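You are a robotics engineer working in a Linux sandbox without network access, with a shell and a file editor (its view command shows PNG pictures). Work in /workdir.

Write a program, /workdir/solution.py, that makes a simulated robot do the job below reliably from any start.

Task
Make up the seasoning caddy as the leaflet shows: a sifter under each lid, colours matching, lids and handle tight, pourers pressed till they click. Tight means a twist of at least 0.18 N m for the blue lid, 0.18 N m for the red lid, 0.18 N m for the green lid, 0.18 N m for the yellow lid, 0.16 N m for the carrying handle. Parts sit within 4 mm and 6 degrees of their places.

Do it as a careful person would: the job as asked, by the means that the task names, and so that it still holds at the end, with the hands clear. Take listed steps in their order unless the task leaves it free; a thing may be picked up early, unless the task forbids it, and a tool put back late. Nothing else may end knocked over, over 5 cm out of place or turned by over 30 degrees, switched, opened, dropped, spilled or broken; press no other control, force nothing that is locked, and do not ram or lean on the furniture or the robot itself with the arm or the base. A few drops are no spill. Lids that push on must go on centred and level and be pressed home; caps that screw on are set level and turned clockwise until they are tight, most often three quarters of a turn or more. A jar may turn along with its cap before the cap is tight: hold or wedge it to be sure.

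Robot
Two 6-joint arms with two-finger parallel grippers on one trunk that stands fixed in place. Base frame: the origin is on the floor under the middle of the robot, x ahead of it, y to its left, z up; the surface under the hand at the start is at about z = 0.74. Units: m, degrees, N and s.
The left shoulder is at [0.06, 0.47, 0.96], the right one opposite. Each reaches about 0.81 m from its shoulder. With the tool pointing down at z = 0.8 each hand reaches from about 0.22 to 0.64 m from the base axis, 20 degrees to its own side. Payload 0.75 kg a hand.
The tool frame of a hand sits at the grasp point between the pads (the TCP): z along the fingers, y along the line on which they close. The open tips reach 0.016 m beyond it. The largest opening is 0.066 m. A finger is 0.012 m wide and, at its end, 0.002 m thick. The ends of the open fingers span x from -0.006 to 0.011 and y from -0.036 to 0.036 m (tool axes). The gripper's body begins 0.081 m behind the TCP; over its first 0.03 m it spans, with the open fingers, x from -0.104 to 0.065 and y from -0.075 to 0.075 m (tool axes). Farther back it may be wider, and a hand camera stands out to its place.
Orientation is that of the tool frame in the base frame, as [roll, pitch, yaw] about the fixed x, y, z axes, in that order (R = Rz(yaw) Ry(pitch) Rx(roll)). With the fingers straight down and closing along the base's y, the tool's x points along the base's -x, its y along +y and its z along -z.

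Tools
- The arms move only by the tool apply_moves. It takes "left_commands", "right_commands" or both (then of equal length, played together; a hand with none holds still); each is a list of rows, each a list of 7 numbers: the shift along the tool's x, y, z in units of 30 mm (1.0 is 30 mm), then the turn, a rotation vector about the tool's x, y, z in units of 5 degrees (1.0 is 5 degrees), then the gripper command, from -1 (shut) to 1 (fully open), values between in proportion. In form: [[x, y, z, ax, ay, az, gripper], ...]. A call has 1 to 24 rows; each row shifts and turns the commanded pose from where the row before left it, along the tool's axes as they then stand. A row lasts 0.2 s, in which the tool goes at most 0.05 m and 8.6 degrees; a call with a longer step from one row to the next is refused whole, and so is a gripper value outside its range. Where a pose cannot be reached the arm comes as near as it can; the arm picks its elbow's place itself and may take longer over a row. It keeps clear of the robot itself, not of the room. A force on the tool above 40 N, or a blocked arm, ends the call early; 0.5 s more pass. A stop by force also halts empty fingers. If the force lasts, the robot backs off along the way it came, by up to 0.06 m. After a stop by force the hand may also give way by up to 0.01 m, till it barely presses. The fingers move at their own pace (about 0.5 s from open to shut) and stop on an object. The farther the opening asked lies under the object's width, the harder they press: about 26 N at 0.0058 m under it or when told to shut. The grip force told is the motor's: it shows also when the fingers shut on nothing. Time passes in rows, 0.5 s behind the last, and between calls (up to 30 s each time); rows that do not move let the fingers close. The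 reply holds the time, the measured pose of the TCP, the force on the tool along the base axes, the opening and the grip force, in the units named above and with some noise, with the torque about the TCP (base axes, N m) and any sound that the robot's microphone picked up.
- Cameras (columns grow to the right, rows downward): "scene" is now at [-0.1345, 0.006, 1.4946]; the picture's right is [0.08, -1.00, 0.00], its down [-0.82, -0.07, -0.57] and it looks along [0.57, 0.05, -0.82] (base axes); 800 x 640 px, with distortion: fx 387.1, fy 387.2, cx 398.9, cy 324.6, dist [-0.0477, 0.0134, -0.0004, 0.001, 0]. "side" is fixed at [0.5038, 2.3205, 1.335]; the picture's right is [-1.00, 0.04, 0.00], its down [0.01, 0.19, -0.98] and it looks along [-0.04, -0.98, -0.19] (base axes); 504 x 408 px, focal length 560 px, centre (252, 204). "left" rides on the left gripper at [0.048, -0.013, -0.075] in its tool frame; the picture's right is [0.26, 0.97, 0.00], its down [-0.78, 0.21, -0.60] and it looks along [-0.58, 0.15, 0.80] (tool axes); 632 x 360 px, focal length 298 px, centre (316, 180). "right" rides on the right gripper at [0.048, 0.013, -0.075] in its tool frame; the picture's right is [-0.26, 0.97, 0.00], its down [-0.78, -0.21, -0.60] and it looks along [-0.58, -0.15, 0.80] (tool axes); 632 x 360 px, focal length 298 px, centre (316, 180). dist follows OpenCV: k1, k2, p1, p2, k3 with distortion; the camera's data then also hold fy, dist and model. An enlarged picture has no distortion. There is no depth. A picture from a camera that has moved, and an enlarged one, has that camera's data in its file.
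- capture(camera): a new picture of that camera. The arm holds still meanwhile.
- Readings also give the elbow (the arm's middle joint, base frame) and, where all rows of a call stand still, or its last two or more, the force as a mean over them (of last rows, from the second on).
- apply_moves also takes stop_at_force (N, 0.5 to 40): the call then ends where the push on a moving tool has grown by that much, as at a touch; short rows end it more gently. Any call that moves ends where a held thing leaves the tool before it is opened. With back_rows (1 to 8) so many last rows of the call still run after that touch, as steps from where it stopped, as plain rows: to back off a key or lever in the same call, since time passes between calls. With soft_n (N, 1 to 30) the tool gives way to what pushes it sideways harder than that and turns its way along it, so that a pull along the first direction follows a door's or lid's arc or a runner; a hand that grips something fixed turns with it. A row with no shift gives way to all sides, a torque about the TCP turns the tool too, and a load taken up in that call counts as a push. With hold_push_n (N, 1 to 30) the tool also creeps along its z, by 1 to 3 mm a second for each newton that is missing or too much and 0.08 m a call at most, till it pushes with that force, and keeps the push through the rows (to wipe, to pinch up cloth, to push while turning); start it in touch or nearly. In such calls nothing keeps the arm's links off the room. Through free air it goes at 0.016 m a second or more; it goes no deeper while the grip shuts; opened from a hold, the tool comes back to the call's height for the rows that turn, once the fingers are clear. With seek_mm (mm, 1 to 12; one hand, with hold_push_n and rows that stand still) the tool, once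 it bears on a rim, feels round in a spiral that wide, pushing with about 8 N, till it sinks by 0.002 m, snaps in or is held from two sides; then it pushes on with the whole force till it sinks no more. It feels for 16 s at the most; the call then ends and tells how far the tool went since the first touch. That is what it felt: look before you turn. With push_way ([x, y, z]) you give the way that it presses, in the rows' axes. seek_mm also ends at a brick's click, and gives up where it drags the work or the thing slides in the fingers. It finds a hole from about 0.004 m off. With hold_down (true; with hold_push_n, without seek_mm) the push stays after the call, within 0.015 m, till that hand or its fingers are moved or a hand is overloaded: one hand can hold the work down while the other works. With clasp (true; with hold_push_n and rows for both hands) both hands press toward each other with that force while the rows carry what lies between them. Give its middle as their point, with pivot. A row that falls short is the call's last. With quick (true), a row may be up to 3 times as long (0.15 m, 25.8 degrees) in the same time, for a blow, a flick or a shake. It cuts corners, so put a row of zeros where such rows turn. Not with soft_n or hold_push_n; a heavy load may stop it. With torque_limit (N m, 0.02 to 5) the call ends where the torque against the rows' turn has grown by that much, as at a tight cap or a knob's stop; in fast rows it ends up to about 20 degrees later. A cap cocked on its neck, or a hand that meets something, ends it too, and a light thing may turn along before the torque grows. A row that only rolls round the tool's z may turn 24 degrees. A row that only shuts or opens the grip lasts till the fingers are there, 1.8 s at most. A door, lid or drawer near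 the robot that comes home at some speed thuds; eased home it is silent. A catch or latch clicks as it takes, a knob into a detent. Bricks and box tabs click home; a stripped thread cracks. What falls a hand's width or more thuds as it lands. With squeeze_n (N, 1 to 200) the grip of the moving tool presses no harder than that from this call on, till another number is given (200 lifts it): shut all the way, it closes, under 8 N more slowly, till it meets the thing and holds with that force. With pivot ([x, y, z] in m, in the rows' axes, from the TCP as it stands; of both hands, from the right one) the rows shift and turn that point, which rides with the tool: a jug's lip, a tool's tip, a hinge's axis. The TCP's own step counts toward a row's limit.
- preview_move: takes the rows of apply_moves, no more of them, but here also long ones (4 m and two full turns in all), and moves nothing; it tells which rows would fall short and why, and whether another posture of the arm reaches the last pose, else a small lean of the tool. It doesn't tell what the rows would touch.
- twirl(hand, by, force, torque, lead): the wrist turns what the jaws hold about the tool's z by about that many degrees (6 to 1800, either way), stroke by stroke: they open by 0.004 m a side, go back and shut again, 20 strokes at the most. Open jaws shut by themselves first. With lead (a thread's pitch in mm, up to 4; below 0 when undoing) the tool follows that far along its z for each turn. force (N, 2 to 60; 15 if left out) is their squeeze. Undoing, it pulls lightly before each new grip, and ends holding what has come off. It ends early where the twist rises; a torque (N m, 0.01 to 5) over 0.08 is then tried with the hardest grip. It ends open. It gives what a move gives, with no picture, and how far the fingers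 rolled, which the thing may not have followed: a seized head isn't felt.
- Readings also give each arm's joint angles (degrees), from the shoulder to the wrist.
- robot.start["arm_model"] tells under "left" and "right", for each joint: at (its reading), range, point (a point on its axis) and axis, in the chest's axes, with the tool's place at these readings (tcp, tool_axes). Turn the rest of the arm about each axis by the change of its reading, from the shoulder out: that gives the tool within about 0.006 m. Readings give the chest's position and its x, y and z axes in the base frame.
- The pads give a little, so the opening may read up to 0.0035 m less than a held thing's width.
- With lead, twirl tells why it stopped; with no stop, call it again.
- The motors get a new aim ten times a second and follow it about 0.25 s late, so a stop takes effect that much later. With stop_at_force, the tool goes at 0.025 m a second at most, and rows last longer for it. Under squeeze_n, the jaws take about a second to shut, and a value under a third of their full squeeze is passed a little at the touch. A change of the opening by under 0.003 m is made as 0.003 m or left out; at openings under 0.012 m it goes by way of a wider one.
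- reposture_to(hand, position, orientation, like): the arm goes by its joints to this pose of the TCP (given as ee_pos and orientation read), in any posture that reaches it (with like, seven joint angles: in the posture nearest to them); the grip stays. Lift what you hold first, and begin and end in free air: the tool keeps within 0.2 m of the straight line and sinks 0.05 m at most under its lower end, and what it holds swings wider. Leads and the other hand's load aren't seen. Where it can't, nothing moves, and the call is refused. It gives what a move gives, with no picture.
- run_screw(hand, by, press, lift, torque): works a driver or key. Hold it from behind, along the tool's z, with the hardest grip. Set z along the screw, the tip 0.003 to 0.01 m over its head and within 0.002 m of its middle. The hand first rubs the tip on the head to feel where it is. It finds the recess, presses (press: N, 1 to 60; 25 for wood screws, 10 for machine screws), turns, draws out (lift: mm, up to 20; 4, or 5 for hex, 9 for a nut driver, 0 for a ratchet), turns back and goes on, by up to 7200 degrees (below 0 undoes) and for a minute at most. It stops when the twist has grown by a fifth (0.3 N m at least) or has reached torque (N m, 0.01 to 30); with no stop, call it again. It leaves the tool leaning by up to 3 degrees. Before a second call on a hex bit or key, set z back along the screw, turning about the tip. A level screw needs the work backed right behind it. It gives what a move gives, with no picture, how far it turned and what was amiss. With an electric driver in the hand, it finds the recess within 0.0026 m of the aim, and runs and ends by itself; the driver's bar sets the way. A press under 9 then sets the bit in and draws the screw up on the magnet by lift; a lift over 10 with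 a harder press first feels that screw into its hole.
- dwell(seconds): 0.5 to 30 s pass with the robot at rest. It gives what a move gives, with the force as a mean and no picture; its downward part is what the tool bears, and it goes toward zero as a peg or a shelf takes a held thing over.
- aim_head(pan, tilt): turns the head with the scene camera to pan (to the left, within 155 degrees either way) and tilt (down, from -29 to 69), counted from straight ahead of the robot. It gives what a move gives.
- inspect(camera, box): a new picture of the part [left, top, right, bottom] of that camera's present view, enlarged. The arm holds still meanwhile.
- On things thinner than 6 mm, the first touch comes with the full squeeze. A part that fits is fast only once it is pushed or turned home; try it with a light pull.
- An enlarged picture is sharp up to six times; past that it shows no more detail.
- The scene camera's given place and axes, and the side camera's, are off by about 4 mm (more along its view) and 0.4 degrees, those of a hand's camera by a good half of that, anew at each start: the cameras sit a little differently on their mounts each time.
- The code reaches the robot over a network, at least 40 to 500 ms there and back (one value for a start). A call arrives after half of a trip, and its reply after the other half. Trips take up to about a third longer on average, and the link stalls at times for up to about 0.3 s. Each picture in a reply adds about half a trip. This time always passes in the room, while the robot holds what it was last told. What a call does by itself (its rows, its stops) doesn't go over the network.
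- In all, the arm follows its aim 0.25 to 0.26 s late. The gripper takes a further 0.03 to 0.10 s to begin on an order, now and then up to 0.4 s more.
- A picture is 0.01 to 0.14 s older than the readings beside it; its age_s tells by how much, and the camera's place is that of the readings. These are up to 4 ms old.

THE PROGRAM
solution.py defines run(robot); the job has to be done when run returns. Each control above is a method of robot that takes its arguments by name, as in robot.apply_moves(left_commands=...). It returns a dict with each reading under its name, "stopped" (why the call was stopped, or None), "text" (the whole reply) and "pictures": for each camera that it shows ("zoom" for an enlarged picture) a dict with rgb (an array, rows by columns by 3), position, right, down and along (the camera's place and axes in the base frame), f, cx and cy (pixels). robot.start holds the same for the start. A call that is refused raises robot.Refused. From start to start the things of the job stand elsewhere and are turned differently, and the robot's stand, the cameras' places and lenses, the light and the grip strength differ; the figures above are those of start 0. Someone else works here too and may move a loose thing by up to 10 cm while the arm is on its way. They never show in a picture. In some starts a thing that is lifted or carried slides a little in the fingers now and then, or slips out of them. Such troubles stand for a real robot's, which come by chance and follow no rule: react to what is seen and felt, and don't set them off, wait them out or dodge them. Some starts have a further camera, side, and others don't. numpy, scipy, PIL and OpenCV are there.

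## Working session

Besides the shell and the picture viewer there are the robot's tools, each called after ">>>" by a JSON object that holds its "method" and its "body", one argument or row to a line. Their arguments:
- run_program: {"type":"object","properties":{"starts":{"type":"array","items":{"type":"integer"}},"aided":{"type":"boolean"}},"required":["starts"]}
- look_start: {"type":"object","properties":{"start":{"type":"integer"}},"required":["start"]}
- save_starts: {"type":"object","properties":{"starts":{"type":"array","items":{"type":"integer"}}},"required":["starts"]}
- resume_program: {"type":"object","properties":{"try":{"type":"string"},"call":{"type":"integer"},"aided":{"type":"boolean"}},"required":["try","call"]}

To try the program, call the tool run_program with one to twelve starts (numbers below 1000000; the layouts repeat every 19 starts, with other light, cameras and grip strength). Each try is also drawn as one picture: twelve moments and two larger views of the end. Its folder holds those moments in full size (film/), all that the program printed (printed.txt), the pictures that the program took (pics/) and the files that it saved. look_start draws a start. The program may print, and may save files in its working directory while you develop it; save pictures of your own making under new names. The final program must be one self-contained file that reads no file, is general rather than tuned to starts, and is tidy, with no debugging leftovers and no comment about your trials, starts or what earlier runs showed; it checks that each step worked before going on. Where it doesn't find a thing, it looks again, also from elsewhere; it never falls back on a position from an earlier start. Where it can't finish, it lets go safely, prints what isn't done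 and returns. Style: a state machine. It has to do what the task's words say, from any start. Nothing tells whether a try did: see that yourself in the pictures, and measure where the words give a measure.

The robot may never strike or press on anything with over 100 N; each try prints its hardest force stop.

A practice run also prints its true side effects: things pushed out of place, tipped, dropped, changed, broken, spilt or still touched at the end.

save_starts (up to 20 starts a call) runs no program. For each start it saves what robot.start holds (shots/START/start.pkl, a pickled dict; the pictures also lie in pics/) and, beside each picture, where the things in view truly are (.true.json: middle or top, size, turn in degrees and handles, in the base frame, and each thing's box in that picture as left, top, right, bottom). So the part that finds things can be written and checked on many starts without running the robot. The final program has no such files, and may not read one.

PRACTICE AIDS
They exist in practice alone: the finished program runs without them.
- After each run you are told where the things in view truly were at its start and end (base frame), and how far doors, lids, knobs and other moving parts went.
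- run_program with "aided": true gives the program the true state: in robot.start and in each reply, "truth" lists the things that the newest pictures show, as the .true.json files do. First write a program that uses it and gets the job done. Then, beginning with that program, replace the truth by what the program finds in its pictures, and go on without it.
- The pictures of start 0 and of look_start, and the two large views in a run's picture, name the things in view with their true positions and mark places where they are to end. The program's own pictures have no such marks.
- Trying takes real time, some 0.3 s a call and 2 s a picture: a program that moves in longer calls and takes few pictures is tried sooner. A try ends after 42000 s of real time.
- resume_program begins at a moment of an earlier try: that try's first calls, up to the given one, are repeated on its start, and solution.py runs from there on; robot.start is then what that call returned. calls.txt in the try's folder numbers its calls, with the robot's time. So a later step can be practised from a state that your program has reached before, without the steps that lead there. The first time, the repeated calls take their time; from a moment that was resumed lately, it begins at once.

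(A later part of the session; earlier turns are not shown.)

```bash
cd /workdir && ls && wc -l src/* && cat src/70_eye*
```

```text
build.py
cal1.py
cal2.py
cal3.py
crops.py
dev.py
dims.py
dr.py
dv.py
e1.py
e2.py
e3.py
ed.py
exp
fl.py
lastpics.py
lg.sh
lint.py
mont.py
old
pics
res.sh
runs
shots
shw.py
solution.py
src
start0
t1.py
t10.py
t100.py
t101.py
t102.py
t103.py
t104.py
t105.py
t106.py
t107.py
t108.py
t109.py
t11.py
t2.py
t20.py
t21.py
t22.py
t23.py
t24.py
t25.py
t26.py
t27.py
t28.py
t29.py
t3.py
t30.py
t31.py
t32.py
t33.py
t34.py
t35.py
t36.py
t37.py
t38.py
t39.py
t4.py
t40.py
t41.py
t42.py
t43.py
t44.py
t45.py
t46.py
t47.py
t48.py
t5.py
t50.py
t51.py
t52.py
t53.py
t54.py
t55.py
t56.py
t57.py
t58.py
t6.py
t60.py
t61.py
t62.py
t63.py
t64.py
t65.py
t66.py
t67.py
t68.py
t69.py
t7.py
t70.py
t71.py
t72.py
t73.py
t74.py
t75.py
t76.py
t77.py
t78.py
t79.py
t8.py
t80.py
t81.py
t82.py
t83.py
t84.py
t85.py
t86.py
t87.py
t9.py
t90.py
t91.py
t92.py
t93.py
t94.py
t95.py
t96.py
t97.py
t98.py
t99.py
tmp
truth.py
vs.py
    25 src/00_head.py
    88 src/10_geom.py
   245 src/20_arm.py
   231 src/30_view.py
   140 src/40_caddy.py
   295 src/45_parts.py
   315 src/50_hand.py
   156 src/55_world.py
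   389 src/60_plan.py
   157 src/70_eye.py
   531 src/80_job.py
  2572 total


# ---------------------------------------------------------------- the scene camera

WORK_AREA = np.array([0.47, 0.07])
SIDES = {"left": 1, "right": -1}
USUAL_SIDE = {"jar": "left", "cruet": "left", "pourer": "left", "holder": "left",
              "sifter": "right", "lid": "right", "handle": "right"}


def turned(kind, x, y, degrees):
    return [kind(x, y, angle * DEG) for angle in degrees]


def follow_caddy(world, view, covering=()):
    """Brings the caddy's pose up to date from a view, if that shows enough of it. False if it is not made out."""
    last, clear = world.caddy, view.without([*world.parts(), *covering])
    if last.in_sight(clear) < 50:
        return True
    world.caddy, share_here = fit_board(clear, last)
    if share_here > 0.65:
        return True
    world.caddy = search_caddy(view.without(covering), last.p, 0.13, last.yaw + np.arange(-60, 61, 2) * DEG)
    clear = view.without([*world.parts(), *covering])
    moved, share = fit_board(clear, world.caddy, (0.008, 0.006, 0.004, 0.002, 0.001))
    world.caddy = moved if share > 0.65 else last
    return share > 0.65 or share_here > 0.45


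def follow_stack(world, view, site):
    """Brings the place of the parts at a site up to date, as far as a view shows one of them."""
    for k in range(len(world.stack(site))):
        part, *above = world.stack(site)[k:]
        clear = view.without([*above, *world.before(part, view.p)])
        found = fit_part(clear, part, np.diag([0.001, 0.001, 0.0005]), np.zeros((3, 3)))
        if found.match(clear) > 0.45:
            world.align(site, found.p)


def refind(world, view, part, reach, doubt=0.0):
    """A resting part as a view shows it, within reach of where it was; or None.

    Where it matches less well than doubt, it is asked whether it has fallen over or leans on something.
    """
    view, floor = view.without(world.before(part, view.p)), world.floor_round(part.mark, 0.018)
    found = refine_resting(view, part, reach, np.arange(-3, 4) * (2 if part.kind == "handle" else 10) * DEG)
    if part.kind == "pourer" or part.fallen:
        # From one side their ways of resting look much alike, so each view judges that anew.
        anew = Fallen(part.kind, part.colour) if part.fallen else part
        found = likeliest(view, [found, find_resting(view, anew, floor)])
    elif found.match(view) < doubt:
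        standing = Fallen(part.kind, part.colour, found.p, found.axis)
        fallen = find_resting(view, standing, floor) or standing
        needed = max(standing.evidence(view) + 3, AMPLE)
        if fallen.axis @ found.axis < np.cos(8 * DEG) and fallen.evidence(view) > needed:
            found = fallen
    return found if (found.shows_in(view) if found.tumbled else found.plainness(view) > PLAIN) else None


def find_missing(world, view, parts, around, reach):
    """Looks for these missing parts on the floor round a point, and notes those that the view shows."""
    view = view.without([*world.parts(), world.sleeve()])
    view.hide(world.leaflet.edges(view.p)[0][0], 3)
    floor = world.floor_round(around, reach)
    floor = floor[world.edge.local(floor)[:, 0] > -0.01]
    if not any(part.fallen for part in parts):
        view.hide(world.caddy.place(box(*zip(-Caddy.HALF, Caddy.HALF), (TABLE - TOP, 0), 1)), 2)
        floor = floor[world.caddy.outside(floor) > 0.005]
    for part in parts:
        for other in world.loose + world.doubtful:
            floor = floor[~other.holds(floor + 0.008 * UP, BULK[other.kind], 0.008)]
        fits = [find_resting(view, part, floor)]
        if part.kind == "handle":
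            fits.append(fit_part(view, part.posed(world.sleeve().p), 0.003 * np.eye(3), np.diag([2, 2, 0]) * DEG,
                                 (0.005, 0.003, 0.002, 0.001)))
        found = likeliest(view, fits)
        if found and found.shows_in(view):
            found.hide_in(view)
            world.loose.append(found)


class Eye:
    """The scene camera, set right by its first view of the caddy."""

    def __init__(self, robot):
        self.robot = robot
        self.wide = self.pose = self.gain = None

    def tile(self, xs, ys, zs=(TABLE, TABLE)):
        """An enlarged view of a box."""
        pixels = self.wide.project(box(xs, ys, zs, 1))
        frame = [*np.maximum(pixels.min(0), 0), *np.minimum(pixels.max(0), self.wide.size)]
        picture = self.robot.inspect(camera="scene", box=[float(v) for v in frame])["pictures"]["zoom"]
        return View(picture, self.pose, self.gain)

    def middle(self, y):
        return self.tile((0.2, 0.76), (y - 0.22, y + 0.22))

    def beside(self, y):
        return self.tile((0.25, 0.7), (y - 0.21, y + 0.21), (TABLE, TABLE + 0.06))

    def find_caddy(self):
        for pan in (8, -10, 26):
            self.robot.aim_head(pan=pan, tilt=50)
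            picture = self.robot.capture(camera="scene")["pictures"]["scene"]
            self.pose, self.wide = None, View(picture, gain=ROOM_GREY / np.median(picture["rgb"].reshape(-1, 3), 0))
            caddy = search_caddy(self.wide, WORK_AREA, 0.25, np.arange(0, 360, 3) * DEG)
            self.gain = BAMBOO / caddy.colour(self.wide)
            view = self.middle(caddy.p[1])
            caddy = fit_board(view, caddy, (0.008, 0.006, 0.004, 0.002))[0]
            view, _, share = register(view, caddy)
            if share > 0.7:
                self.pose = view.p, view.R
                self.wide = View(picture, self.pose, self.gain)
                return caddy
        raise Trouble("the caddy is nowhere to be seen")

    def first_survey(self):
        """Finds the caddy, the trays, the leaflet and the table's edge."""
        world = World(self.find_caddy())
        for side, sign in SIDES.items():
            y = world.caddy.p[1] + 0.31 * sign
            view = self.beside(y)
            tray = search(view, turned(Tray, 0.48, y, range(-8, 9, 2)), 0.09, 0.005, 2)
            world.trays[side] = fit_board(view, tray)[0]
        x, y = np.mean([tray.p[:2] for tray in world.trays.values()], 0)
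        leaflet = search(self.wide, turned(Leaflet, x + 0.2, y, range(-12, 13, 2)), (0.12, 0.15), 0.007)
        world.leaflet = fit_board(self.wide, leaflet, (0.008, 0.005))[0]
        world.edge = search(self.wide, turned(TableEdge, x - 0.22, y, np.arange(-3, 3.1, 0.5)), (0.06, 0), 0.003)
        return world

    def areas(self, world, sides):
        """Views of the table on these sides of the caddy and in the middle, each with the point that it is aimed at."""
        y = np.mean([tray.p[1] for tray in world.trays.values()])
        areas = {side: (self.beside(world.trays[side].p[1]), world.trays[side].p) for side in sides}
        areas["middle"] = self.middle(y), np.array([WORK_AREA[0], y])
        if not follow_caddy(world, areas["middle"][0]):
            raise Trouble("the caddy is not made out")
        for view, _ in areas.values():
            view.hide(world.edge.place(box((-0.2, 0), (-1, 1), (0, 0), 0.1)), 2)
        return areas

    def survey(self, world, sides):
        """Brings the caddy and the loose parts on these sides of it up to date."""
        areas = self.areas(world, sides)
        for part in sorted(world.loose, key=lambda part: part.p[0]):
            view, centre = min(areas.values(), key=lambda area: abs(area[1][1] - part.p[1]))
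            if abs(centre[1] - part.p[1]) < 0.21:
                world.loose.remove(part)
                hidden = part.in_sight(view.without(world.before(part, view.p))) < 0.5 * part.in_sight(view)
                found = part if hidden else refind(world, view, part, 0.006)
                world.loose += [found] if found else []
        for usual in (True, False):
            for side, (view, centre) in areas.items():
                parts = [part for part in world.missing if (USUAL_SIDE[part.kind] == side) == usual]
                parts.sort(key=lambda part: list(USUAL_SIDE).index(part.kind))
                find_missing(world, view, parts, centre, 0.25)
```

```bash
cd /workdir && cat src/45_parts*
```

```text
# ---------------------------------------------------------------- parts

def profile(*corners):
    """The outline of a turned piece from its foot up, given as (radius, height) in mm."""
    return 0.001 * np.array(corners, float).T


# The room that each kind of part takes up.
BULK = {
    "jar": profile((23, 0), (23, 52), (18.5, 56), (18.5, 70)),
    "cruet": profile((22, 0), (22, 72), (12, 90), (12, 104)),
    "holder": profile((15, 0), (15, 61)),
    "sifter": profile((18.7, 0), (18.7, 10)),
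    "lid": profile((23.3, 0), (23.3, 22.6)),
    "pourer": profile((7, 0), (7, 8.9), (13, 9), (13, 20), (11, 22), (4, 22.1), (2.5, 40)),
    "handle": profile((7, 0), (7, 117.9), (9, 118), (17, 124), (17, 142), (13, 146)),
    "sleeve": profile((11.5, 0), (11.5, 23)),
    "stud": profile((11, 0), (11, 2), (4, 2.1), (4, 17)),
}
# The pieces of it that a camera makes out, with their colour (None: the part's own).
LOOKS = {
    "jar": [(None, profile((23.3, 19.8), (23.3, 45.9)))],
    "cruet": [(None, profile((22.3, 23.6), (22.3, 49.8)))],
    "holder": [("steel", profile((15, 0), (15, 57))), ("steel", profile((13, 60.5), (0, 60.5))),
               ("black", profile((3, 60.6), (0, 60.6)))],
    "sifter": [(None, profile((18.5, 9.8), (0, 9.8))), ("steel", profile((0, 0), (18.7, 0), (18.7, 9.8), (0, 9.8)))],
    "lid": [(None, profile((0, 0), (23.3, 0), (23.3, 22.6), (0, 22.6))), ("steel", profile((22.8, 22.6), (0, 22.6)))],
    "pourer": [(None, profile((0, 0), (5.5, 0), (7, 1.5), (7, 9), (13, 9), (13, 20))),
               ("steel", profile((4, 22), (2.5, 40), (0, 40))), ("steel", profile((13, 20), (11, 22), (0, 22))),
               ("steel", profile((0, 0), (5.5, 0), (7, 1.5), (7, 9)))],
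    "handle": [(None, profile((9, 118), (17, 124), (17, 142), (13, 146), (0, 146))),
               ("steel", profile((0, 0), (7, 0), (7, 118))), ("steel", profile((13, 146), (0, 146)))],
}
# Further pieces by which a fallen part's foot is told from its top.
ENDS = {
    "jar": [("steel", profile((0, 0), (23, 0), (23, 52), (18.5, 56), (18.5, 65), (16, 70), (0, 70)))],
    "cruet": [("steel", profile((0, 0), (22, 0), (22, 72), (10, 88), (10, 104), (0, 104)))],
    "sifter": [("steel", profile((0, 0), (16.2, 0))), (None, profile((0, 0), (18.5, 0))),
               ("steel", profile((1.3, 9.8), (0, 9.8)))],
    "lid": [("steel", profile((0, 0), (19.3, 0))), ("steel", profile((0, 0), (22.8, 0)))],
}
# The kinds that may rest on their sides.
LYING = ("pourer", "handle")
# The contrast from which a part counts as seen, and from which it does in the hand.
PLAIN, FAINT = 0.42, 0.36
# The match from which a part counts as found; grey ones have more look-alikes.
SURE = {"jar": 0.55, "cruet": 0.56, "lid": 0.55, "handle": 0.55, "holder": 0.62, "pourer": 0.66, "sifter": 0.7}
# The evidence from which a part counts as found fallen.
AMPLE = 8


class Part(Outlined):
    """A turned part: where the middle of its foot is, and its axis from there to its top."""
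    # Whether it has to be stood up again, and whether it may lie any way.
    fallen = tumbled = False

    def __init__(self, kind, colour, p=(0, 0, 0), axis=UP):
        self.kind, self.colour = kind, colour
        self.p, self.axis = np.array(p, float), unit(axis)
        self.radius, self.height = BULK[kind].max(1)

    def __str__(self):
        return self.kind if self.colour in ("steel", "white", "wood") else f"{self.colour} {self.kind}"

    @property
    def middle(self):
        return self.at(self.height / 2)

    @property
    def mark(self):
        """The middle of the piece by which it is best made out."""
        return self.at(LOOKS[self.kind][0][1][1].mean())

    @property
    def upright(self):
        return self.axis[2] > 0.7

    def oddness(self):
        """How unlikely it is to rest with this axis, up to 1."""
        return 0.0 if self.upright else abs(self.axis[2])

    def shows_in(self, view):
        """Whether a view shows it just here surely enough for it to count as found."""
        return self.match(view) > SURE[self.kind]

    def at(self, height):
        return self.p + height * self.axis

    def posed(self, p, axis=UP, height=0.0):
        """The same part with this axis, and with the point at this height on it at p."""
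        return type(self)(self.kind, self.colour, p - height * unit(axis), axis)

    def shifted(self, shift):
        return self.posed(self.p + shift, self.axis)

    def turned(self, R, height):
        """The same part turned about the point at this height on its axis."""
        return self.posed(self.at(height), R @ self.axis, height)

    def pointing(self, axis):
        """The same part turned about its mark to have this axis."""
        return self.posed(self.mark, axis, norm(self.mark - self.p))

    def laid(self, point, axis):
        """The same part with this axis, at rest on a floor with its mark over a point of it."""
        part = self.pointing(axis)
        return part.shifted(point - at_height(part.mark, part.rings()[..., 2].min()))

    def into(self, p, R):
        """The same part in the frame at p with the axes R."""
        return self.posed((self.p - p) @ R, self.axis @ R)

    def out_of(self, p, R):
        """The same part, which is given in the frame at p with the axes R, in the base frame."""
        return self.posed(p + R @ self.p, R @ self.axis)

    def holds(self, points, shape, margin=0.0):
        """Whether points lie within a profile of the part, grown by a margin."""
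        d = points - self.p
        z = d @ self.axis
        r = np.sqrt(np.maximum(np.sum(d * d, -1) - z * z, 0))
        radii, heights = shape
        return (r < np.interp(z, heights, radii) + margin) & (z > heights[0] - margin) & (z < heights[-1] + margin)

    def rings(self, step=1.0, count=16):
        """Rings of points on its surface, at each corner of its bulk and at most a step apart."""
        radii, heights = BULK[self.kind]
        z = np.union1d(heights, np.arange(0, self.height, step))
        ring = heading(np.arange(count) * 2 * np.pi / count) @ between(UP, self.axis).T
        return self.p + z[:, None, None] * self.axis + np.interp(z, heights, radii)[:, None, None] * ring

    def hide_in(self, view):
        for pair in itertools.pairwise(self.rings()):
            view.hide(np.vstack(pair), 3)

    def edges(self, eye):
        sight = eye - self.p
        height = sight @ self.axis
        u = unit(sight - height * self.axis)
        v, away = np.cross(self.axis, u), max(sight @ u, 1e-6)
        groups = []
        for colour, shape in LOOKS[self.kind] + (ENDS.get(self.kind, []) if self.fallen else []):
            rows = []
            r, z = shape
            dr, dz = unit(np.diff(shape).T).T
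            for k in np.nonzero(r)[0]:
                angles = np.linspace(0, 2 * np.pi, int(12 + 1700 * r[k]), endpoint=False)
                out = np.outer(np.cos(angles), u) + np.outer(np.sin(angles), v)
                # A rim shows as an outline where just one of the faces that meet there faces the eye.
                below, above = ((dz[j] * (away * np.cos(angles) - r[k]) - dr[j] * (height - z[k])) / norm(sight)
                                if 0 <= j < len(dr) else -np.ones_like(angles) for j in (k - 1, k))
                least = 0.01 if 0 < k < len(dr) else 0.15
                for j, way, own, other in ((k - 1, -1, below, above), (k, 1, above, below)):
                    rows += [(self.at(z[k]) + r[k] * o, way * (dr[j] * o + dz[j] * self.axis), np.cross(self.axis, o))
                             for o in out[(own > least) & (other < 0)]]
            for k in np.nonzero(dz > 0.1)[0]:
                slope = dr[k] / dz[k]
                c = (r[k] + slope * (height - z[k])) / away
                for o in [c * u + side * np.sqrt(1 - c * c) * v for side in (1, -1)] if abs(c) < 1 else []:
                    rows += [(self.at(z[k] + h) + (r[k] + slope * h) * o, -o, dr[k] * o + dz[k] * self.axis)
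                             for h in np.arange(0.001, z[k + 1] - z[k], 0.0025 * norm(sight) / away)]
            if not rows:
                continue
            points, inward, along = np.array(rows).transpose(1, 0, 2)
            shown = np.ones(len(points), bool)
            if self.kind in LYING or self.fallen and len(r) > 5:
                to_eye = unit(eye - points)
                outward = unit(np.cross(to_eye, along))
                outward *= -np.sign(np.sum(outward * inward, 1))[:, None]
                run = np.arange(-0.04, 0.04, 0.001)
                rays = (points + 0.0008 * outward)[:, None] + to_eye[:, None] * run[:, None]
                whole = BULK[self.kind] if self.kind in LYING else shape
                shown = ~np.any(self.holds(rays, shape) | self.holds(rays, whole) & (run > 0), 1)
            if shown.any():
                groups.append((points[shown], inward[shown], along[shown], colour or self.colour))
        return groups


class Fallen(Part):
    """A part that has been dropped or knocked over."""
    fallen = tumbled = True

    def oddness(self):
        if self.kind == "sifter":
            return norm(self.axis[:2])
        return max(-self.axis[2], 0.0) if self.height > 2 * self.radius else 0.0

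    def shows_in(self, view):
        return super().shows_in(view) and self.evidence(view) > AMPLE


class Laid(Part):
    """A fallen part that a hand has laid down, and that most likely still lies so."""
    fallen = True

    def oddness(self):
        return -1.5


def width_at(part, height):
    return 2 * np.interp(height, *BULK[part.kind][::-1])


def fit_part(view, part, shift, lean, reaches=(0.003, 0.002, 0.001, 0.001)):
    """Fits a part's pose to its edges in a view.

    The columns of shift and lean span how far its middle is expected to be off and turned.
    """
    first, x = part, np.zeros(6)

    def moved(x):
        return first.posed(first.middle + shift @ x[:3], rot(lean @ x[3:]) @ first.axis, first.height / 2)

    for reach in reaches:
        pixels = max(2.0, reach * view.scale(first.middle))
        points, found, normal, _ = part.trace(view, pixels)

        def residual(x):
            now = moved(x)
            turn = between(part.axis, now.axis)
            return misfit(view, now.p + (points - part.p) @ turn.T, found, normal) * min(1.0, 3 / pixels), x
        x = gauss_newton(residual, x, 2, 0.6)
        part = moved(x)
    return part


def resting_poses(part, point, yaws):
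    """Ways in which a part may rest with its thickest place over a point of the floor."""
    if part.fallen:
        tilts = np.array([0, 22, 45, 68, 112, 135, 158, 180]) * DEG
        tilted = [np.cos(tilt) * UP + np.sin(tilt) * heading(yaw) for tilt in tilts
                  for yaw in np.linspace(0, 2 * np.pi, 1 + int(16 * np.sin(tilt)), endpoint=False)]
        return [part.laid(point, axis) for axis in [*heading(yaws), *tilted]]
    if part.kind == "pourer":
        return [part.posed(point + part.radius * UP, heading(yaw), 0.015) for yaw in yaws] + [part.posed(point)]
    if part.kind == "handle":
        return [part.posed(point + part.radius * UP, heading(yaw) + 0.04 * UP, 0.133) for yaw in yaws]
    return [part.posed(point)]


def fit_resting(view, part):
    """Fits the pose of a part that is known to rest on a floor."""
    if part.tumbled:
        return fit_part(view, part, 0.005 * np.eye(3), 8 * DEG * np.eye(3), (0.004, 0.003, 0.002, 0.001, 0.001))
    if not part.upright:
        lean = np.stack([5 * DEG * UP, 3 * DEG * np.cross(part.axis, UP), 0 * UP], 1)
        return fit_part(view, part, np.diag([0.004, 0.004, 0.001]), lean)
    return fit_part(view, part, np.diag([0.004, 0.004, 0.0003]), np.zeros((3, 3)))


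def refine_resting(view, part, reach, turns):
    """A resting part fitted to a view, within reach of this pose and, if it lies, turned by one of these angles."""
    starts, fits = [part], []
    if part.kind == "pourer" and not part.upright:
        # A pourer may rest tipped onto its spout or its plug, or be propped up by a tray's rim.
        starts = [part.posed(part.at(0.015), heading(bearing(part.axis)) + np.tan(tip * DEG) * UP, 0.015)
                  for tip in (0, -13, 13, -28, 31)]
    for start in starts:
        poses = [start] if start.upright else [start.turned(rot_z(turn), norm(start.mark - start.p)) for turn in turns]
        fits.append(fit_resting(view, search(view, poses, reach, 0.0015)))
    if part.tumbled:
        fits.append(fit_resting(view, fits[0].pointing(-fits[0].axis)))
    return likeliest(view, fits)


def likeliest(view, poses):
    """Of some resting poses of a part, the one for which a view bears out most edges; an odd one needs more."""
    return max(filter(None, poses), key=lambda pose: pose.evidence(view) - 15 * pose.oddness(), default=None)


def find_resting(view, part, floor):
    """The pose that a view bears out best for a part that rests on one of these floor points; or None."""
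    centre = floor.mean(0)
    shifts = floor - centre
    yaws = np.arange(0, 360, 6 if part.kind == "handle" else 20) * DEG
    poses = resting_poses(part, centre, yaws)
    scores = np.zeros((len(poses), len(shifts)))
    colour = blur(likeness(view.rgb, part.colour) * (1 - view.hidden), 0.002 * view.scale(centre))
    for k, pose in enumerate(poses):
        groups = pose.edges(view.p)
        for points, inward, *_ in groups[:1]:
            likely = sample(colour, view.project((points + 0.003 * inward)[::6] + shifts[:, None])).mean(1) > 0.2
            scores[k, likely] = pose.contrast(view, shifts[likely], 0.0025, 3)
        if part.fallen:
            # A pose that shows few edges matches more easily by chance.
            scores[k] = (scores[k] - UNSEEN) * np.sqrt(sum(len(group[0]) for group in groups))
    fits, (count, least) = [], (20, 0) if part.fallen else (8, 0.6 * scores.max())
    while len(fits) < count and scores.max() > least:
        k, j = np.unravel_index(scores.argmax(), scores.shape)
        fits.append(refine_resting(view, poses[k].shifted(shifts[j]), 0.003, yaws[1] * np.array([-0.5, 0, 0.5])))
        similar = [pose.axis @ poses[k].axis > np.cos(25 * DEG) for pose in poses]
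        scores[np.ix_(similar, norm(shifts - shifts[j]) < 0.008)] = 0
    return likeliest(view, fits)
```

```bash
cd /workdir && cat src/80_job*
```

```text
# ---------------------------------------------------------------- the job

PITCH = {"lid": 0.003, "handle": 0.00125}
# In N m: the twist that counts as tight, and what at least is allowed for the friction in the wrist.
TIGHT, LEAST_IDLE_TWIST = 0.18, 0.15
# Downward pushes in N: to seat a part, to keep a jar from turning along, and to make a pourer click.
SEATING_PUSH = 4.0
SCREW_PUSHES = (9.0, 13.0)
PRESS_PUSHES = (0, 6, 12, 16, 19, 22, 24, 26, 28, 30, 32)
# Where a part is tried again when it has met the rim of its seat.
RETRY_OFFSETS = [np.zeros(3), np.zeros(3), *(0.0013 * heading(np.array([0, 180, 90, 270]) * DEG))]
# How far above its home a cap that has come tight may seem to stand; higher up, it has jammed on its thread.
HOME_TOLERANCE = 0.003
# The match from which a part counts as seen on its seat; a bare neck or well has much the same outline.
SEATED = {"jar": 0.48, "cruet": 0.59, "lid": 0.47, "handle": 0.48, "holder": 0.49, "pourer": 0.5, "sifter": 0.77}
# How many failures, and how many moves of its part to another spot, a step may take.
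ATTEMPTS, RELAYS = 10, 20


class Job:
    """The state machine. Each state is a method that does its work and returns the next state."""

    def __init__(self, robot):
        self.robot = robot
        self.hands = [Hand(robot, side) for side in SIDES]
        self.eye = Eye(robot)
        self.world = None
        self.steps = list(ASSEMBLY)
        self.source = self.stance = self.seen_near = None
        self.slides = self.searches = self.relays = 0
        self.failures = Counter()
        self.shaken = False

    def run(self, state):
        while state:
            try:
                state = state()
            except (Trouble, ValueError, self.robot.Refused) as trouble:
                # A ValueError comes from a fit to a picture that shows nothing to fit to.
                print(f"{self.doing()}: {trouble}")
                state = self.recover

    def doing(self):
        return step_name(*self.steps[0]) if self.steps else "clearing the hands"

    # -- moves that mind the room

    def other(self, hand):
        return self.hands[hand is self.hands[0]]

    def carrier(self):
        return next(hand for hand in self.hands if hand.held)

    def upper_first(self):
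        return sorted(self.hands, key=lambda hand: -hand.pose()[0][2])

    def travel(self, hand, q, opening=None):
        """Takes a hand over everything to these joint readings."""
        hand.opening = opening or hand.opening
        other = self.other(hand)
        route = None if q is None else plan_route(hand, Relief(self.world), hand.q, q, max(hand.opening, hand.width),
                                                  other.points(other.q, other.width))
        if route is None:
            raise Trouble(f"no free way for the {hand.name} hand")
        hand.run([q for a, b in itertools.pairwise(route) for q in joint_steps(a, b)])

    def hover(self, stance, point, height):
        """Takes the open hand at least this high over a stance, and returns its view of a point there."""
        self.travel(stance.hand, viewpoint(Relief(self.world), stance, point, height), OPEN)
        return stance.hand.look()

    def descend(self, stance, p, R, height):
        """Takes a hand to this height over a pose near a stance, and straight down to that pose."""
        hand = stance.hand
        q = hand.solve(p, R, stance.q)
        self.travel(hand, q if q is None else raised(hand, q, p[2] + height), None if hand.held else stance.opening)
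        hand.move(p + 0.02 * UP, R)
        hand.settle(p, R)

    def reach(self, stance, part):
        """Takes the open hand down round a part that lies a little off where a stance expects it."""
        self.descend(stance, grasp_point(part, stance.grasp, stance.R), stance.R, clearance(part, stance))

    def park(self, *hands):
        for hand in hands or self.upper_first():
            if not hand.parked():
                self.travel(hand, hand.rest)
                hand.restart(hand.rest)

    # -- looks at the caddy

    def see_caddy(self, hand, view):
        """Brings the caddy's pose up to date from a hand's view. Returns whether it has stayed where it was."""
        last, other = self.world.caddy, self.other(hand)
        covering = ([hand.carried()] if hand.held else []) + ([] if other.parked() else [other])
        if not follow_caddy(self.world, view, covering):
            raise Trouble(f"the {hand.name} camera does not make out the caddy")
        return norm(self.world.caddy.p - last.p) + 0.15 * abs(wrap(self.world.caddy.yaw - last.yaw)) < 0.008

    def see_work(self, hand):
        """Looks at the part in a hand and at its seat. Returns whether both have stayed where they were."""
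        view = hand.look()
        steady = [hand.see_load(view), self.see_caddy(hand, view)]
        follow_stack(self.world, view.without([hand.carried()]), self.steps[0][1])
        return all(steady)

    def see_seated(self, stance):
        """Hovers over a stance, and returns the part of the present step as the camera sees it on its seat; or None."""
        part, site = self.steps[0]
        top, seat = self.world.on_caddy(part.kind, site), SEATS[part.kind]
        view = self.hover(stance, top.mark, clearance(top, stance))
        if not self.see_caddy(stance.hand, view):
            raise Trouble("the caddy has moved")
        view = view.without(self.world.before(top, view.p))
        fits = [fit_part(view, self.world.seat(part, site, height), np.diag([0.0015, 0.0015, 0.003]),
                         np.diag([1, 1, 0]) * DEG, (0.004, 0.003, 0.002, 0.001, 0.001))
                for height in np.arange(seat.home, seat.rest + 0.007, 0.003)]
        found = max(fits, key=lambda fit: fit.plainness(view) - 5 * abs(fit.p[2] - top.p[2]))
        if found.match(view) > SEATED[part.kind]:
            return found
        # A lid may also hang cocked on the jar's neck.
        neck = level_grid(top.p[:2] - 0.015, top.p[:2] + 0.015, top.p[2], 0.003).reshape(-1, 3)
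        cocked = part.kind == "lid" and find_resting(view, Fallen(part.kind, part.colour), neck)
        return cocked if cocked and cocked.shows_in(view) else None

    def sight_top(self, stance):
        """Hovers over a stance, and returns the part of the present step upright where the camera sees it."""
        top = self.see_seated(stance)
        if top is None or top.fallen:
            raise Trouble("it is not seen on its seat")
        top = top.pointing(UP)
        self.world.fit(top, self.steps[0][1])
        return top

    def to_go(self, part):
        """How far the part of the present step stands above its home."""
        return part.p[2] - self.world.caddy.site(self.steps[0][1], SEATS[part.kind].home)[2]

    # -- states: getting ready

    def set_up(self):
        """Takes stock of the table, and calibrates each hand on the caddy."""
        for hand in self.hands:
            hand.swing(hand.rest)
            hand.restart(hand.rest)
        world = self.eye.first_survey()
        self.eye.survey(world, SIDES)
        for hand in self.hands:
            hand.calibrate(world.caddy)
        self.world = world
        return self.survey

    def survey(self):
        self.park()
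        if not self.steps:
            return self.finish
        self.eye.survey(self.world, SIDES if self.world.missing else [USUAL_SIDE[self.steps[0][0].kind]])
        return self.slide

    def slide(self):
        """Draws the caddy to where both hands can work on it."""
        part, site = self.steps[0]
        path = plan_slide(self.world) if self.slides < 8 else None
        hand, pinch, count = plan_pinch(self.world, self.hands, path) if path else (None, None, 0)
        if hand is None:
            return self.check if (part.kind, site) in self.world.fitted else self.fetch
        self.slides += 1
        wall = pinch[0]
        p, R = pinch_pose(path[0], *pinch)
        stance = Stance(0, hand, None, p, R, hand.solve(p, R), wall.width + 0.016)
        if not self.see_caddy(hand, self.hover(stance, p, 0.04)):
            raise Trouble("the caddy has moved")
        self.descend(stance, *pinch_pose(self.world.caddy, *pinch), 0.04)
        hand.close_on(wall.width)
        hand.run(hand.path([pinch_pose(caddy, *pinch) for caddy in path[1:count]]), free=False)
        hand.release(stance.opening)
        self.world.caddy = path[count - 1]
        hand.rise(0.04)
        return self.survey

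    # -- states: bringing a part

    def candidates(self):
        """The loose parts that would do for the present step."""
        wanted = self.steps[0][0]
        return [part for part in self.world.loose if (part.kind, part.colour) == (wanted.kind, wanted.colour)]

    def target(self):
        part, site = self.steps[0]
        return self.world.seat(part, site, SEATS[part.kind].rest)

    def search(self):
        """Looks all over the table for a part that has not been seen standing, and that may have fallen."""
        part = self.steps[0][0]
        for view, spot, reach in self.search_views():
            for wanted in (part, Fallen(part.kind, part.colour)):
                find_missing(self.world, view, [wanted], spot, reach)
                if self.candidates():
                    self.park()
                    return self.fetch
        self.world.doubtful = []
        raise Trouble("it is nowhere to be seen")

    def search_views(self):
        """Views with the spot and the reach to search in each: every other time the scene camera's, then the hands'."""
        self.searches += 1
        if self.searches % 2:
            yield from ((view, spot, 0.25) for view, spot in self.eye.areas(self.world, SIDES).values())
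        for hand in self.hands:
            for spot, q in plan_lookouts(self.world, hand, (self.searches % 3 - 1) * 60 * DEG):
                self.travel(hand, q, OPEN)
                yield hand.look(), spot, 0.16
            self.park()

    def fetch(self):
        """Picks the part up so that the same hand can seat it."""
        if not self.candidates():
            return self.search
        site = self.steps[0][1]
        under = self.world.stack(site)
        if self.shaken and under and all(norm((part.p - under[-1].p)[:2]) > 0.035 for part in self.candidates()):
            # After a failure, what the part goes on is checked once more.
            self.steps.insert(0, (under[-1], site))
            return self.check
        plans = [(plan_transfer(self.hands, Relief(self.world, [part]), part, self.target(), GRIPS[part.kind]), part)
                 for part in self.candidates() if not part.fallen]
        plans = [(*plan, part) for plan, part in plans if plan]
        if not plans:
            return self.relay
        _, stance, _, part = min(plans, key=lambda plan: plan[0])
        return self.place if self.pick(part, stance) else self.fetch

    def relay(self):
        """Moves the part to a spot from which a hand can seat it; stands it up again if it has fallen."""
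        self.relays += 1
        if self.relays > RELAYS:
            return self.give_up
        for nudge, part in itertools.product((0, 0.006, 0.012), self.candidates()):
            relief = Relief(self.world, [part])
            relief.pare(part.middle, nudge)
            plan = plan_relay(self.world, self.hands, relief, part, self.target())
            if plan:
                _, pick, drop, spot = plan
                if not self.pick(part, pick):
                    return self.fetch
                if part.fallen:
                    pick.hand.see_load(pick.hand.look())
                self.set_down(drop, spot)
                return self.survey
        # What no hand can take may be a look-alike, so the next search passes it over.
        self.world.doubtful += self.candidates()
        self.world.loose = [part for part in self.world.loose if part not in self.world.doubtful]
        raise Trouble("no hand can bring it")

    def pick(self, part, stance):
        """Takes a part up. False if, seen from near by, it lies so differently that it needs a new plan."""
        hand = stance.hand
        self.park(self.other(hand))
        view = self.hover(stance, part.mark, clearance(part, stance))
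        self.world.loose.remove(part)
        doubt = 1.0 if any(part.kind in step for step in self.failures) else SURE[part.kind]
        found = refind(self.world, view, part, 0.009, doubt)
        if found is None:
            self.world.doubtful += [part] if self.shaken else []
            raise Trouble(f"the {hand.name} camera does not see it where it was")
        if angle_between(part.axis, found.axis) > (25 if part is self.seen_near else 8) * DEG:
            self.world.loose.append(found)
            if part is self.seen_near:
                raise Trouble("two looks at it do not agree")
            self.seen_near = found
            return False
        stance = stance._replace(R=between(part.axis, found.axis) @ stance.R)
        self.reach(stance, found)
        p = grasp_point(found, stance.grasp, stance.R)
        if hand.pose()[0][2] > p[2] + 0.002:
            # A fingertip stands on a tray's rim, and comes off it as the fingers draw in.
            hand.grip(width_at(part, stance.grasp.height) + 0.002)
            hand.settle(p, stance.R)
        hand.take(found, stance.grasp)
        self.source = found
        hand.rise(0.04)
        hand.check_load()
        return True

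    def set_down(self, stance, part):
        """Sets what a hand holds down in the pose of this part, and lets go."""
        hand = stance.hand
        self.descend(stance, *hand.placing(part.p, stance.R, part.axis), 0.035)
        hand.release(stance.opening)
        self.world.loose.append(Laid(part.kind, part.colour, part.p, part.axis) if part.fallen else part)
        hand.rise(clearance(part, stance))

    def put_away(self, hand):
        """Sets what a hand holds down on a bare spot near by, or else where it came from."""
        relief = Relief(self.world)
        spots = itertools.islice(free_spots(self.world, relief, hand.held, (hand.pose()[0] + self.source.p) / 2), 40)
        options = [(stance, spot) for spot in [*spots, self.source]
                   for stance in stances(hand, relief, spot, hand.grasp, 0.035)[:1]]
        if not options:
            raise Trouble(f"the {hand.name} hand finds no place for the {hand.held}")
        self.set_down(*min(options, key=lambda option: option[0].cost))

    def place(self):
        """Sets the held part into its seat and lets go. Where it meets the rim, it is lifted and tried again."""
        hand, (part, site) = self.carrier(), self.steps[0]
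        for offset in RETRY_OFFSETS:
            stance = self.line_up(hand)
            if self.insert(hand, stance.R, offset):
                break
        else:
            raise Trouble("it does not go into its seat")
        seated = hand.carried()
        hand.release(stance.opening)
        self.world.fit(part.posed(at_height(seated.mark, self.target().p[2])), site)
        hand.rise(clearance(seated, stance))
        self.stance = stance
        return self.check

    def over_seat(self, hand, near, height, offset=0):
        """The tool pose nearest to the axes `near` that holds the part upright at this height in or over its seat."""
        return hand.placing(self.world.seat(*self.steps[0], height).p + offset, near)

    def line_up(self, hand):
        """Holds the part just over its seat, and returns the stance in which to lower it."""
        entry = SEATS[hand.held.kind].entry
        for _ in range(5):
            options = stances(hand, Relief(self.world), self.target(), hand.grasp, 0.03)
            if not options:
                raise Trouble(f"the {hand.name} hand cannot reach its seat")
            stance = min(options, key=lambda stance: stance.cost + 0.2 * norm(stance.q - hand.q))
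            self.travel(hand, hand.solve(*self.over_seat(hand, stance.R, entry + 0.016), stance.q))
            if self.see_work(hand):
                hand.move(*self.over_seat(hand, stance.R, entry + 0.008))
                if self.see_work(hand):
                    return stance
        raise Trouble("things keep moving")

    def insert(self, hand, near, offset):
        """Lowers the held part into its seat. If it does not go in, lifts it again and returns False."""
        seat = SEATS[hand.held.kind]

        def pose(height):
            return self.over_seat(hand, near, height, offset)

        def is_down():
            part = hand.carried()
            off = part.p - self.target().p
            return off[2] < 0.4 * (seat.entry - seat.rest) and norm(off[:2]) < 0.007 and part.axis[2] > np.cos(8 * DEG)

        hand.settle(*pose(seat.entry + 0.004))
        above = pose(seat.entry + 0.014)
        hand.move(*pose(seat.rest - 0.002), step=0.005, free=False)
        if not is_down():
            hand.move(*pose(seat.rest - 0.002), force=-SEATING_PUSH * UP, free=False)
        hand.ease()
        hand.see_load(hand.look())
        if is_down():
            return True
        hand.move(*above, free=False)
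        return False

    def check(self):
        """Looks whether the part sits in its seat, if need be from several sides."""
        part, site = self.steps[0]
        found = None
        for stance in itertools.islice(self.viewing_stances(), 3):
            self.park(self.other(stance.hand))
            found, target = self.see_seated(stance) or found, self.target()
            if found and norm((found.p - target.p)[:2]) < 0.003 and found.p[2] < target.p[2] + 0.003 \
                    and found.axis[2] > np.cos(5 * DEG):
                self.world.fit(part.posed(at_height(found.p, min(found.p[2], target.p[2]))), site)
                self.world.align(site, found.mark)
                return {"lid": self.screw, "handle": self.screw, "pourer": self.press}.get(part.kind, self.step_done)
        del self.world.fitted[part.kind, site]
        self.world.loose += [found] if found else []
        raise Trouble("it does not sit in its seat")

    def viewing_stances(self):
        """The stance that set the part in, if the hand is still there; then others, each unlike those before."""
        part, site = self.steps[0]
        used = [self.stance] if self.stance and not self.stance.hand.parked() else []
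        yield from used
        for stance in plan_pick(self.hands, self.at_site(), self.world.on_caddy(part.kind, site), GRIPS[part.kind]):
            if not any(alike(stance.R, other.R) for other in used):
                used.append(stance)
                yield stance

    # -- states: fastening a part

    def at_site(self):
        """The relief without the parts at the present step's site."""
        return Relief(self.world, [key for key in self.world.fitted if key[1] == self.steps[0][1]])

    def screw(self):
        """Runs a lid or the handle down its thread. The handle comes tight so, as the caddy holds against it."""
        part, site = self.steps[0]
        run = plan_stroke(self.hands, self.at_site(), self.world.on_caddy(part.kind, site))
        if run is None:
            raise Trouble("no hand can turn it")
        self.park(self.other(run[0].hand))
        cap = self.sight_top(run[0])
        for push in SCREW_PUSHES:
            tight = self.turn(run, cap, push, feel=part.kind == "handle")
            cap = self.sight_top(run[0])
            if part.kind == "lid" and self.to_go(cap) < 0.002:
                break
            if tight and self.to_go(cap) < HOME_TOLERANCE:
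                return self.step_done
        if part.kind == "handle":
            raise Trouble("it does not come tight")
        return self.tighten

    def tighten(self):
        """One hand holds a jar while the other twists its lid tight."""
        site = self.steps[0][1]
        jar, lid = self.world.on_caddy("jar", site), self.world.on_caddy("lid", site)
        plan = plan_tightening(self.hands, self.at_site(), jar, lid)
        if plan is None:
            raise Trouble("the hands cannot both reach it")
        _, hold, run = plan
        holder, turner = hold.hand, run[0].hand
        self.park(turner)
        self.reach(hold, jar.posed(at_height(self.sight_top(hold).p, jar.p[2])))
        holder.close_on(width_at(jar, hold.grasp.height))
        holding = holder.q
        tight = self.turn(run, self.sight_top(run[0]), SEATING_PUSH, feel=True)
        self.park(turner)
        holder.run([holding], free=False)
        holder.release(hold.opening)
        holder.rise(clearance(lid, hold))
        if not tight or self.to_go(self.sight_top(hold)) > HOME_TOLERANCE:
            raise Trouble("it does not come tight")
        return self.step_done

    def turn(self, run, cap, push, feel):
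        """Turns a cap home, stroke by stroke, and takes the hand off. With feel, returns whether it came tight."""
        hand = run[0].hand
        self.reach(run[0], cap)
        hand.run(hand.path([(grasp_point(cap, stance.grasp, stance.R), stance.R) for stance in run[1:5]]))
        limit = max(hand.twist(), LEAST_IDLE_TWIST) + TIGHT if feel else None
        sinking, over = PITCH[cap.kind] * swept(run) / (2 * np.pi), 0
        for _ in np.arange(0, max(self.to_go(cap), 0) + (0.0015 if feel else 0.0005), sinking):
            over += hand.stroke(run, cap, push, limit)
            cap = cap.shifted(-np.clip(self.to_go(cap), 0, sinking) * UP)
            if over >= 2:
                break
        self.world.fit(cap, self.steps[0][1])
        hand.rise(clearance(cap, run[0]))
        return over >= 2

    def press(self):
        """Presses a pourer by its collar, with a fingertip on each side of its spout, till it clicks."""
        if any(hand.heard_click for hand in self.hands):
            return self.step_done
        part, site = self.steps[0]
        options = plan_pick(self.hands, self.at_site(), self.world.on_caddy(part.kind, site), PRESS)
        if not options:
            raise Trouble("no hand can press it")
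        stance = options[0]
        hand, R = stance.hand, stance.R
        self.park(self.other(hand))
        pourer = self.sight_top(stance)
        # Leaning fingers bear with a corner of their tips.
        p = grasp_point(pourer, stance.grasp, R) - 0.004 * min(stance.grasp.angle / (15 * DEG), 1) * R[:, 0]
        self.descend(stance._replace(opening=0.014), p + 0.004 * UP, R, 0.035)
        for push in PRESS_PUSHES:
            hand.run(hand.path([(p, R)]), force=-push * UP, free=False)
            if hand.heard_click:
                break
        hand.move(p + 0.01 * UP, R, free=False)
        hand.rise(0.025)
        if not hand.heard_click:
            raise Trouble("it does not click")
        self.sight_top(stance)
        return self.step_done

    def step_done(self):
        print(f"{self.doing()}: done")
        self.steps.pop(0)
        self.searches, self.relays, self.shaken, self.world.doubtful = 0, 0, False, []
        for hand in self.hands:
            hand.mishaps, hand.heard_click = [], False
        return self.survey

    # -- states: trouble, and the end

    def recover(self):
        """Takes the hands off the work after a failure, and puts back what they hold."""
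        self.failures[self.doing()] += 1
        failures, self.shaken = self.failures[self.doing()], True
        if failures > ATTEMPTS + 2:
            return self.give_up
        for hand in self.upper_first() if self.world else []:
            if hand.held and not hand.has_load():
                if norm((hand.carried().p - self.target().p)[:2]) < 0.02:
                    # It may have dropped into its seat, which is checked next.
                    self.world.fit(self.target(), self.steps[0][1])
                hand.held = None
            if not hand.parked():
                hand.mishaps.append(hand.pose()[1])
                hand.withdraw()
            if hand.held:
                self.put_away(hand)
            self.park(hand)
            hand.restart(hand.rest)
        if failures >= ATTEMPTS:
            return self.give_up
        return self.survey if self.world else self.set_up

    def give_up(self):
        """Lowers whatever a hand still holds onto what lies under it, lets go, and tells what is left."""
        for hand in self.hands:
            with contextlib.suppress(Trouble, self.robot.Refused):
                if hand.held:
                    points = hand.points(hand.q, hand.width)
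                    room = np.min(points[:, 2] - Relief(self.world).under(points, 0.002))
                    hand.move(hand.pose()[0] - room * UP, step=0.012)
                    hand.held = None
                if not hand.parked():
                    hand.withdraw()
        print("Not done:", ", ".join(step_name(*step) for step in self.steps) or "clearing the hands")

    def finish(self):
        print("The caddy is made up.")


def run(robot):
    job = Job(robot)
    job.run(job.set_up)
```

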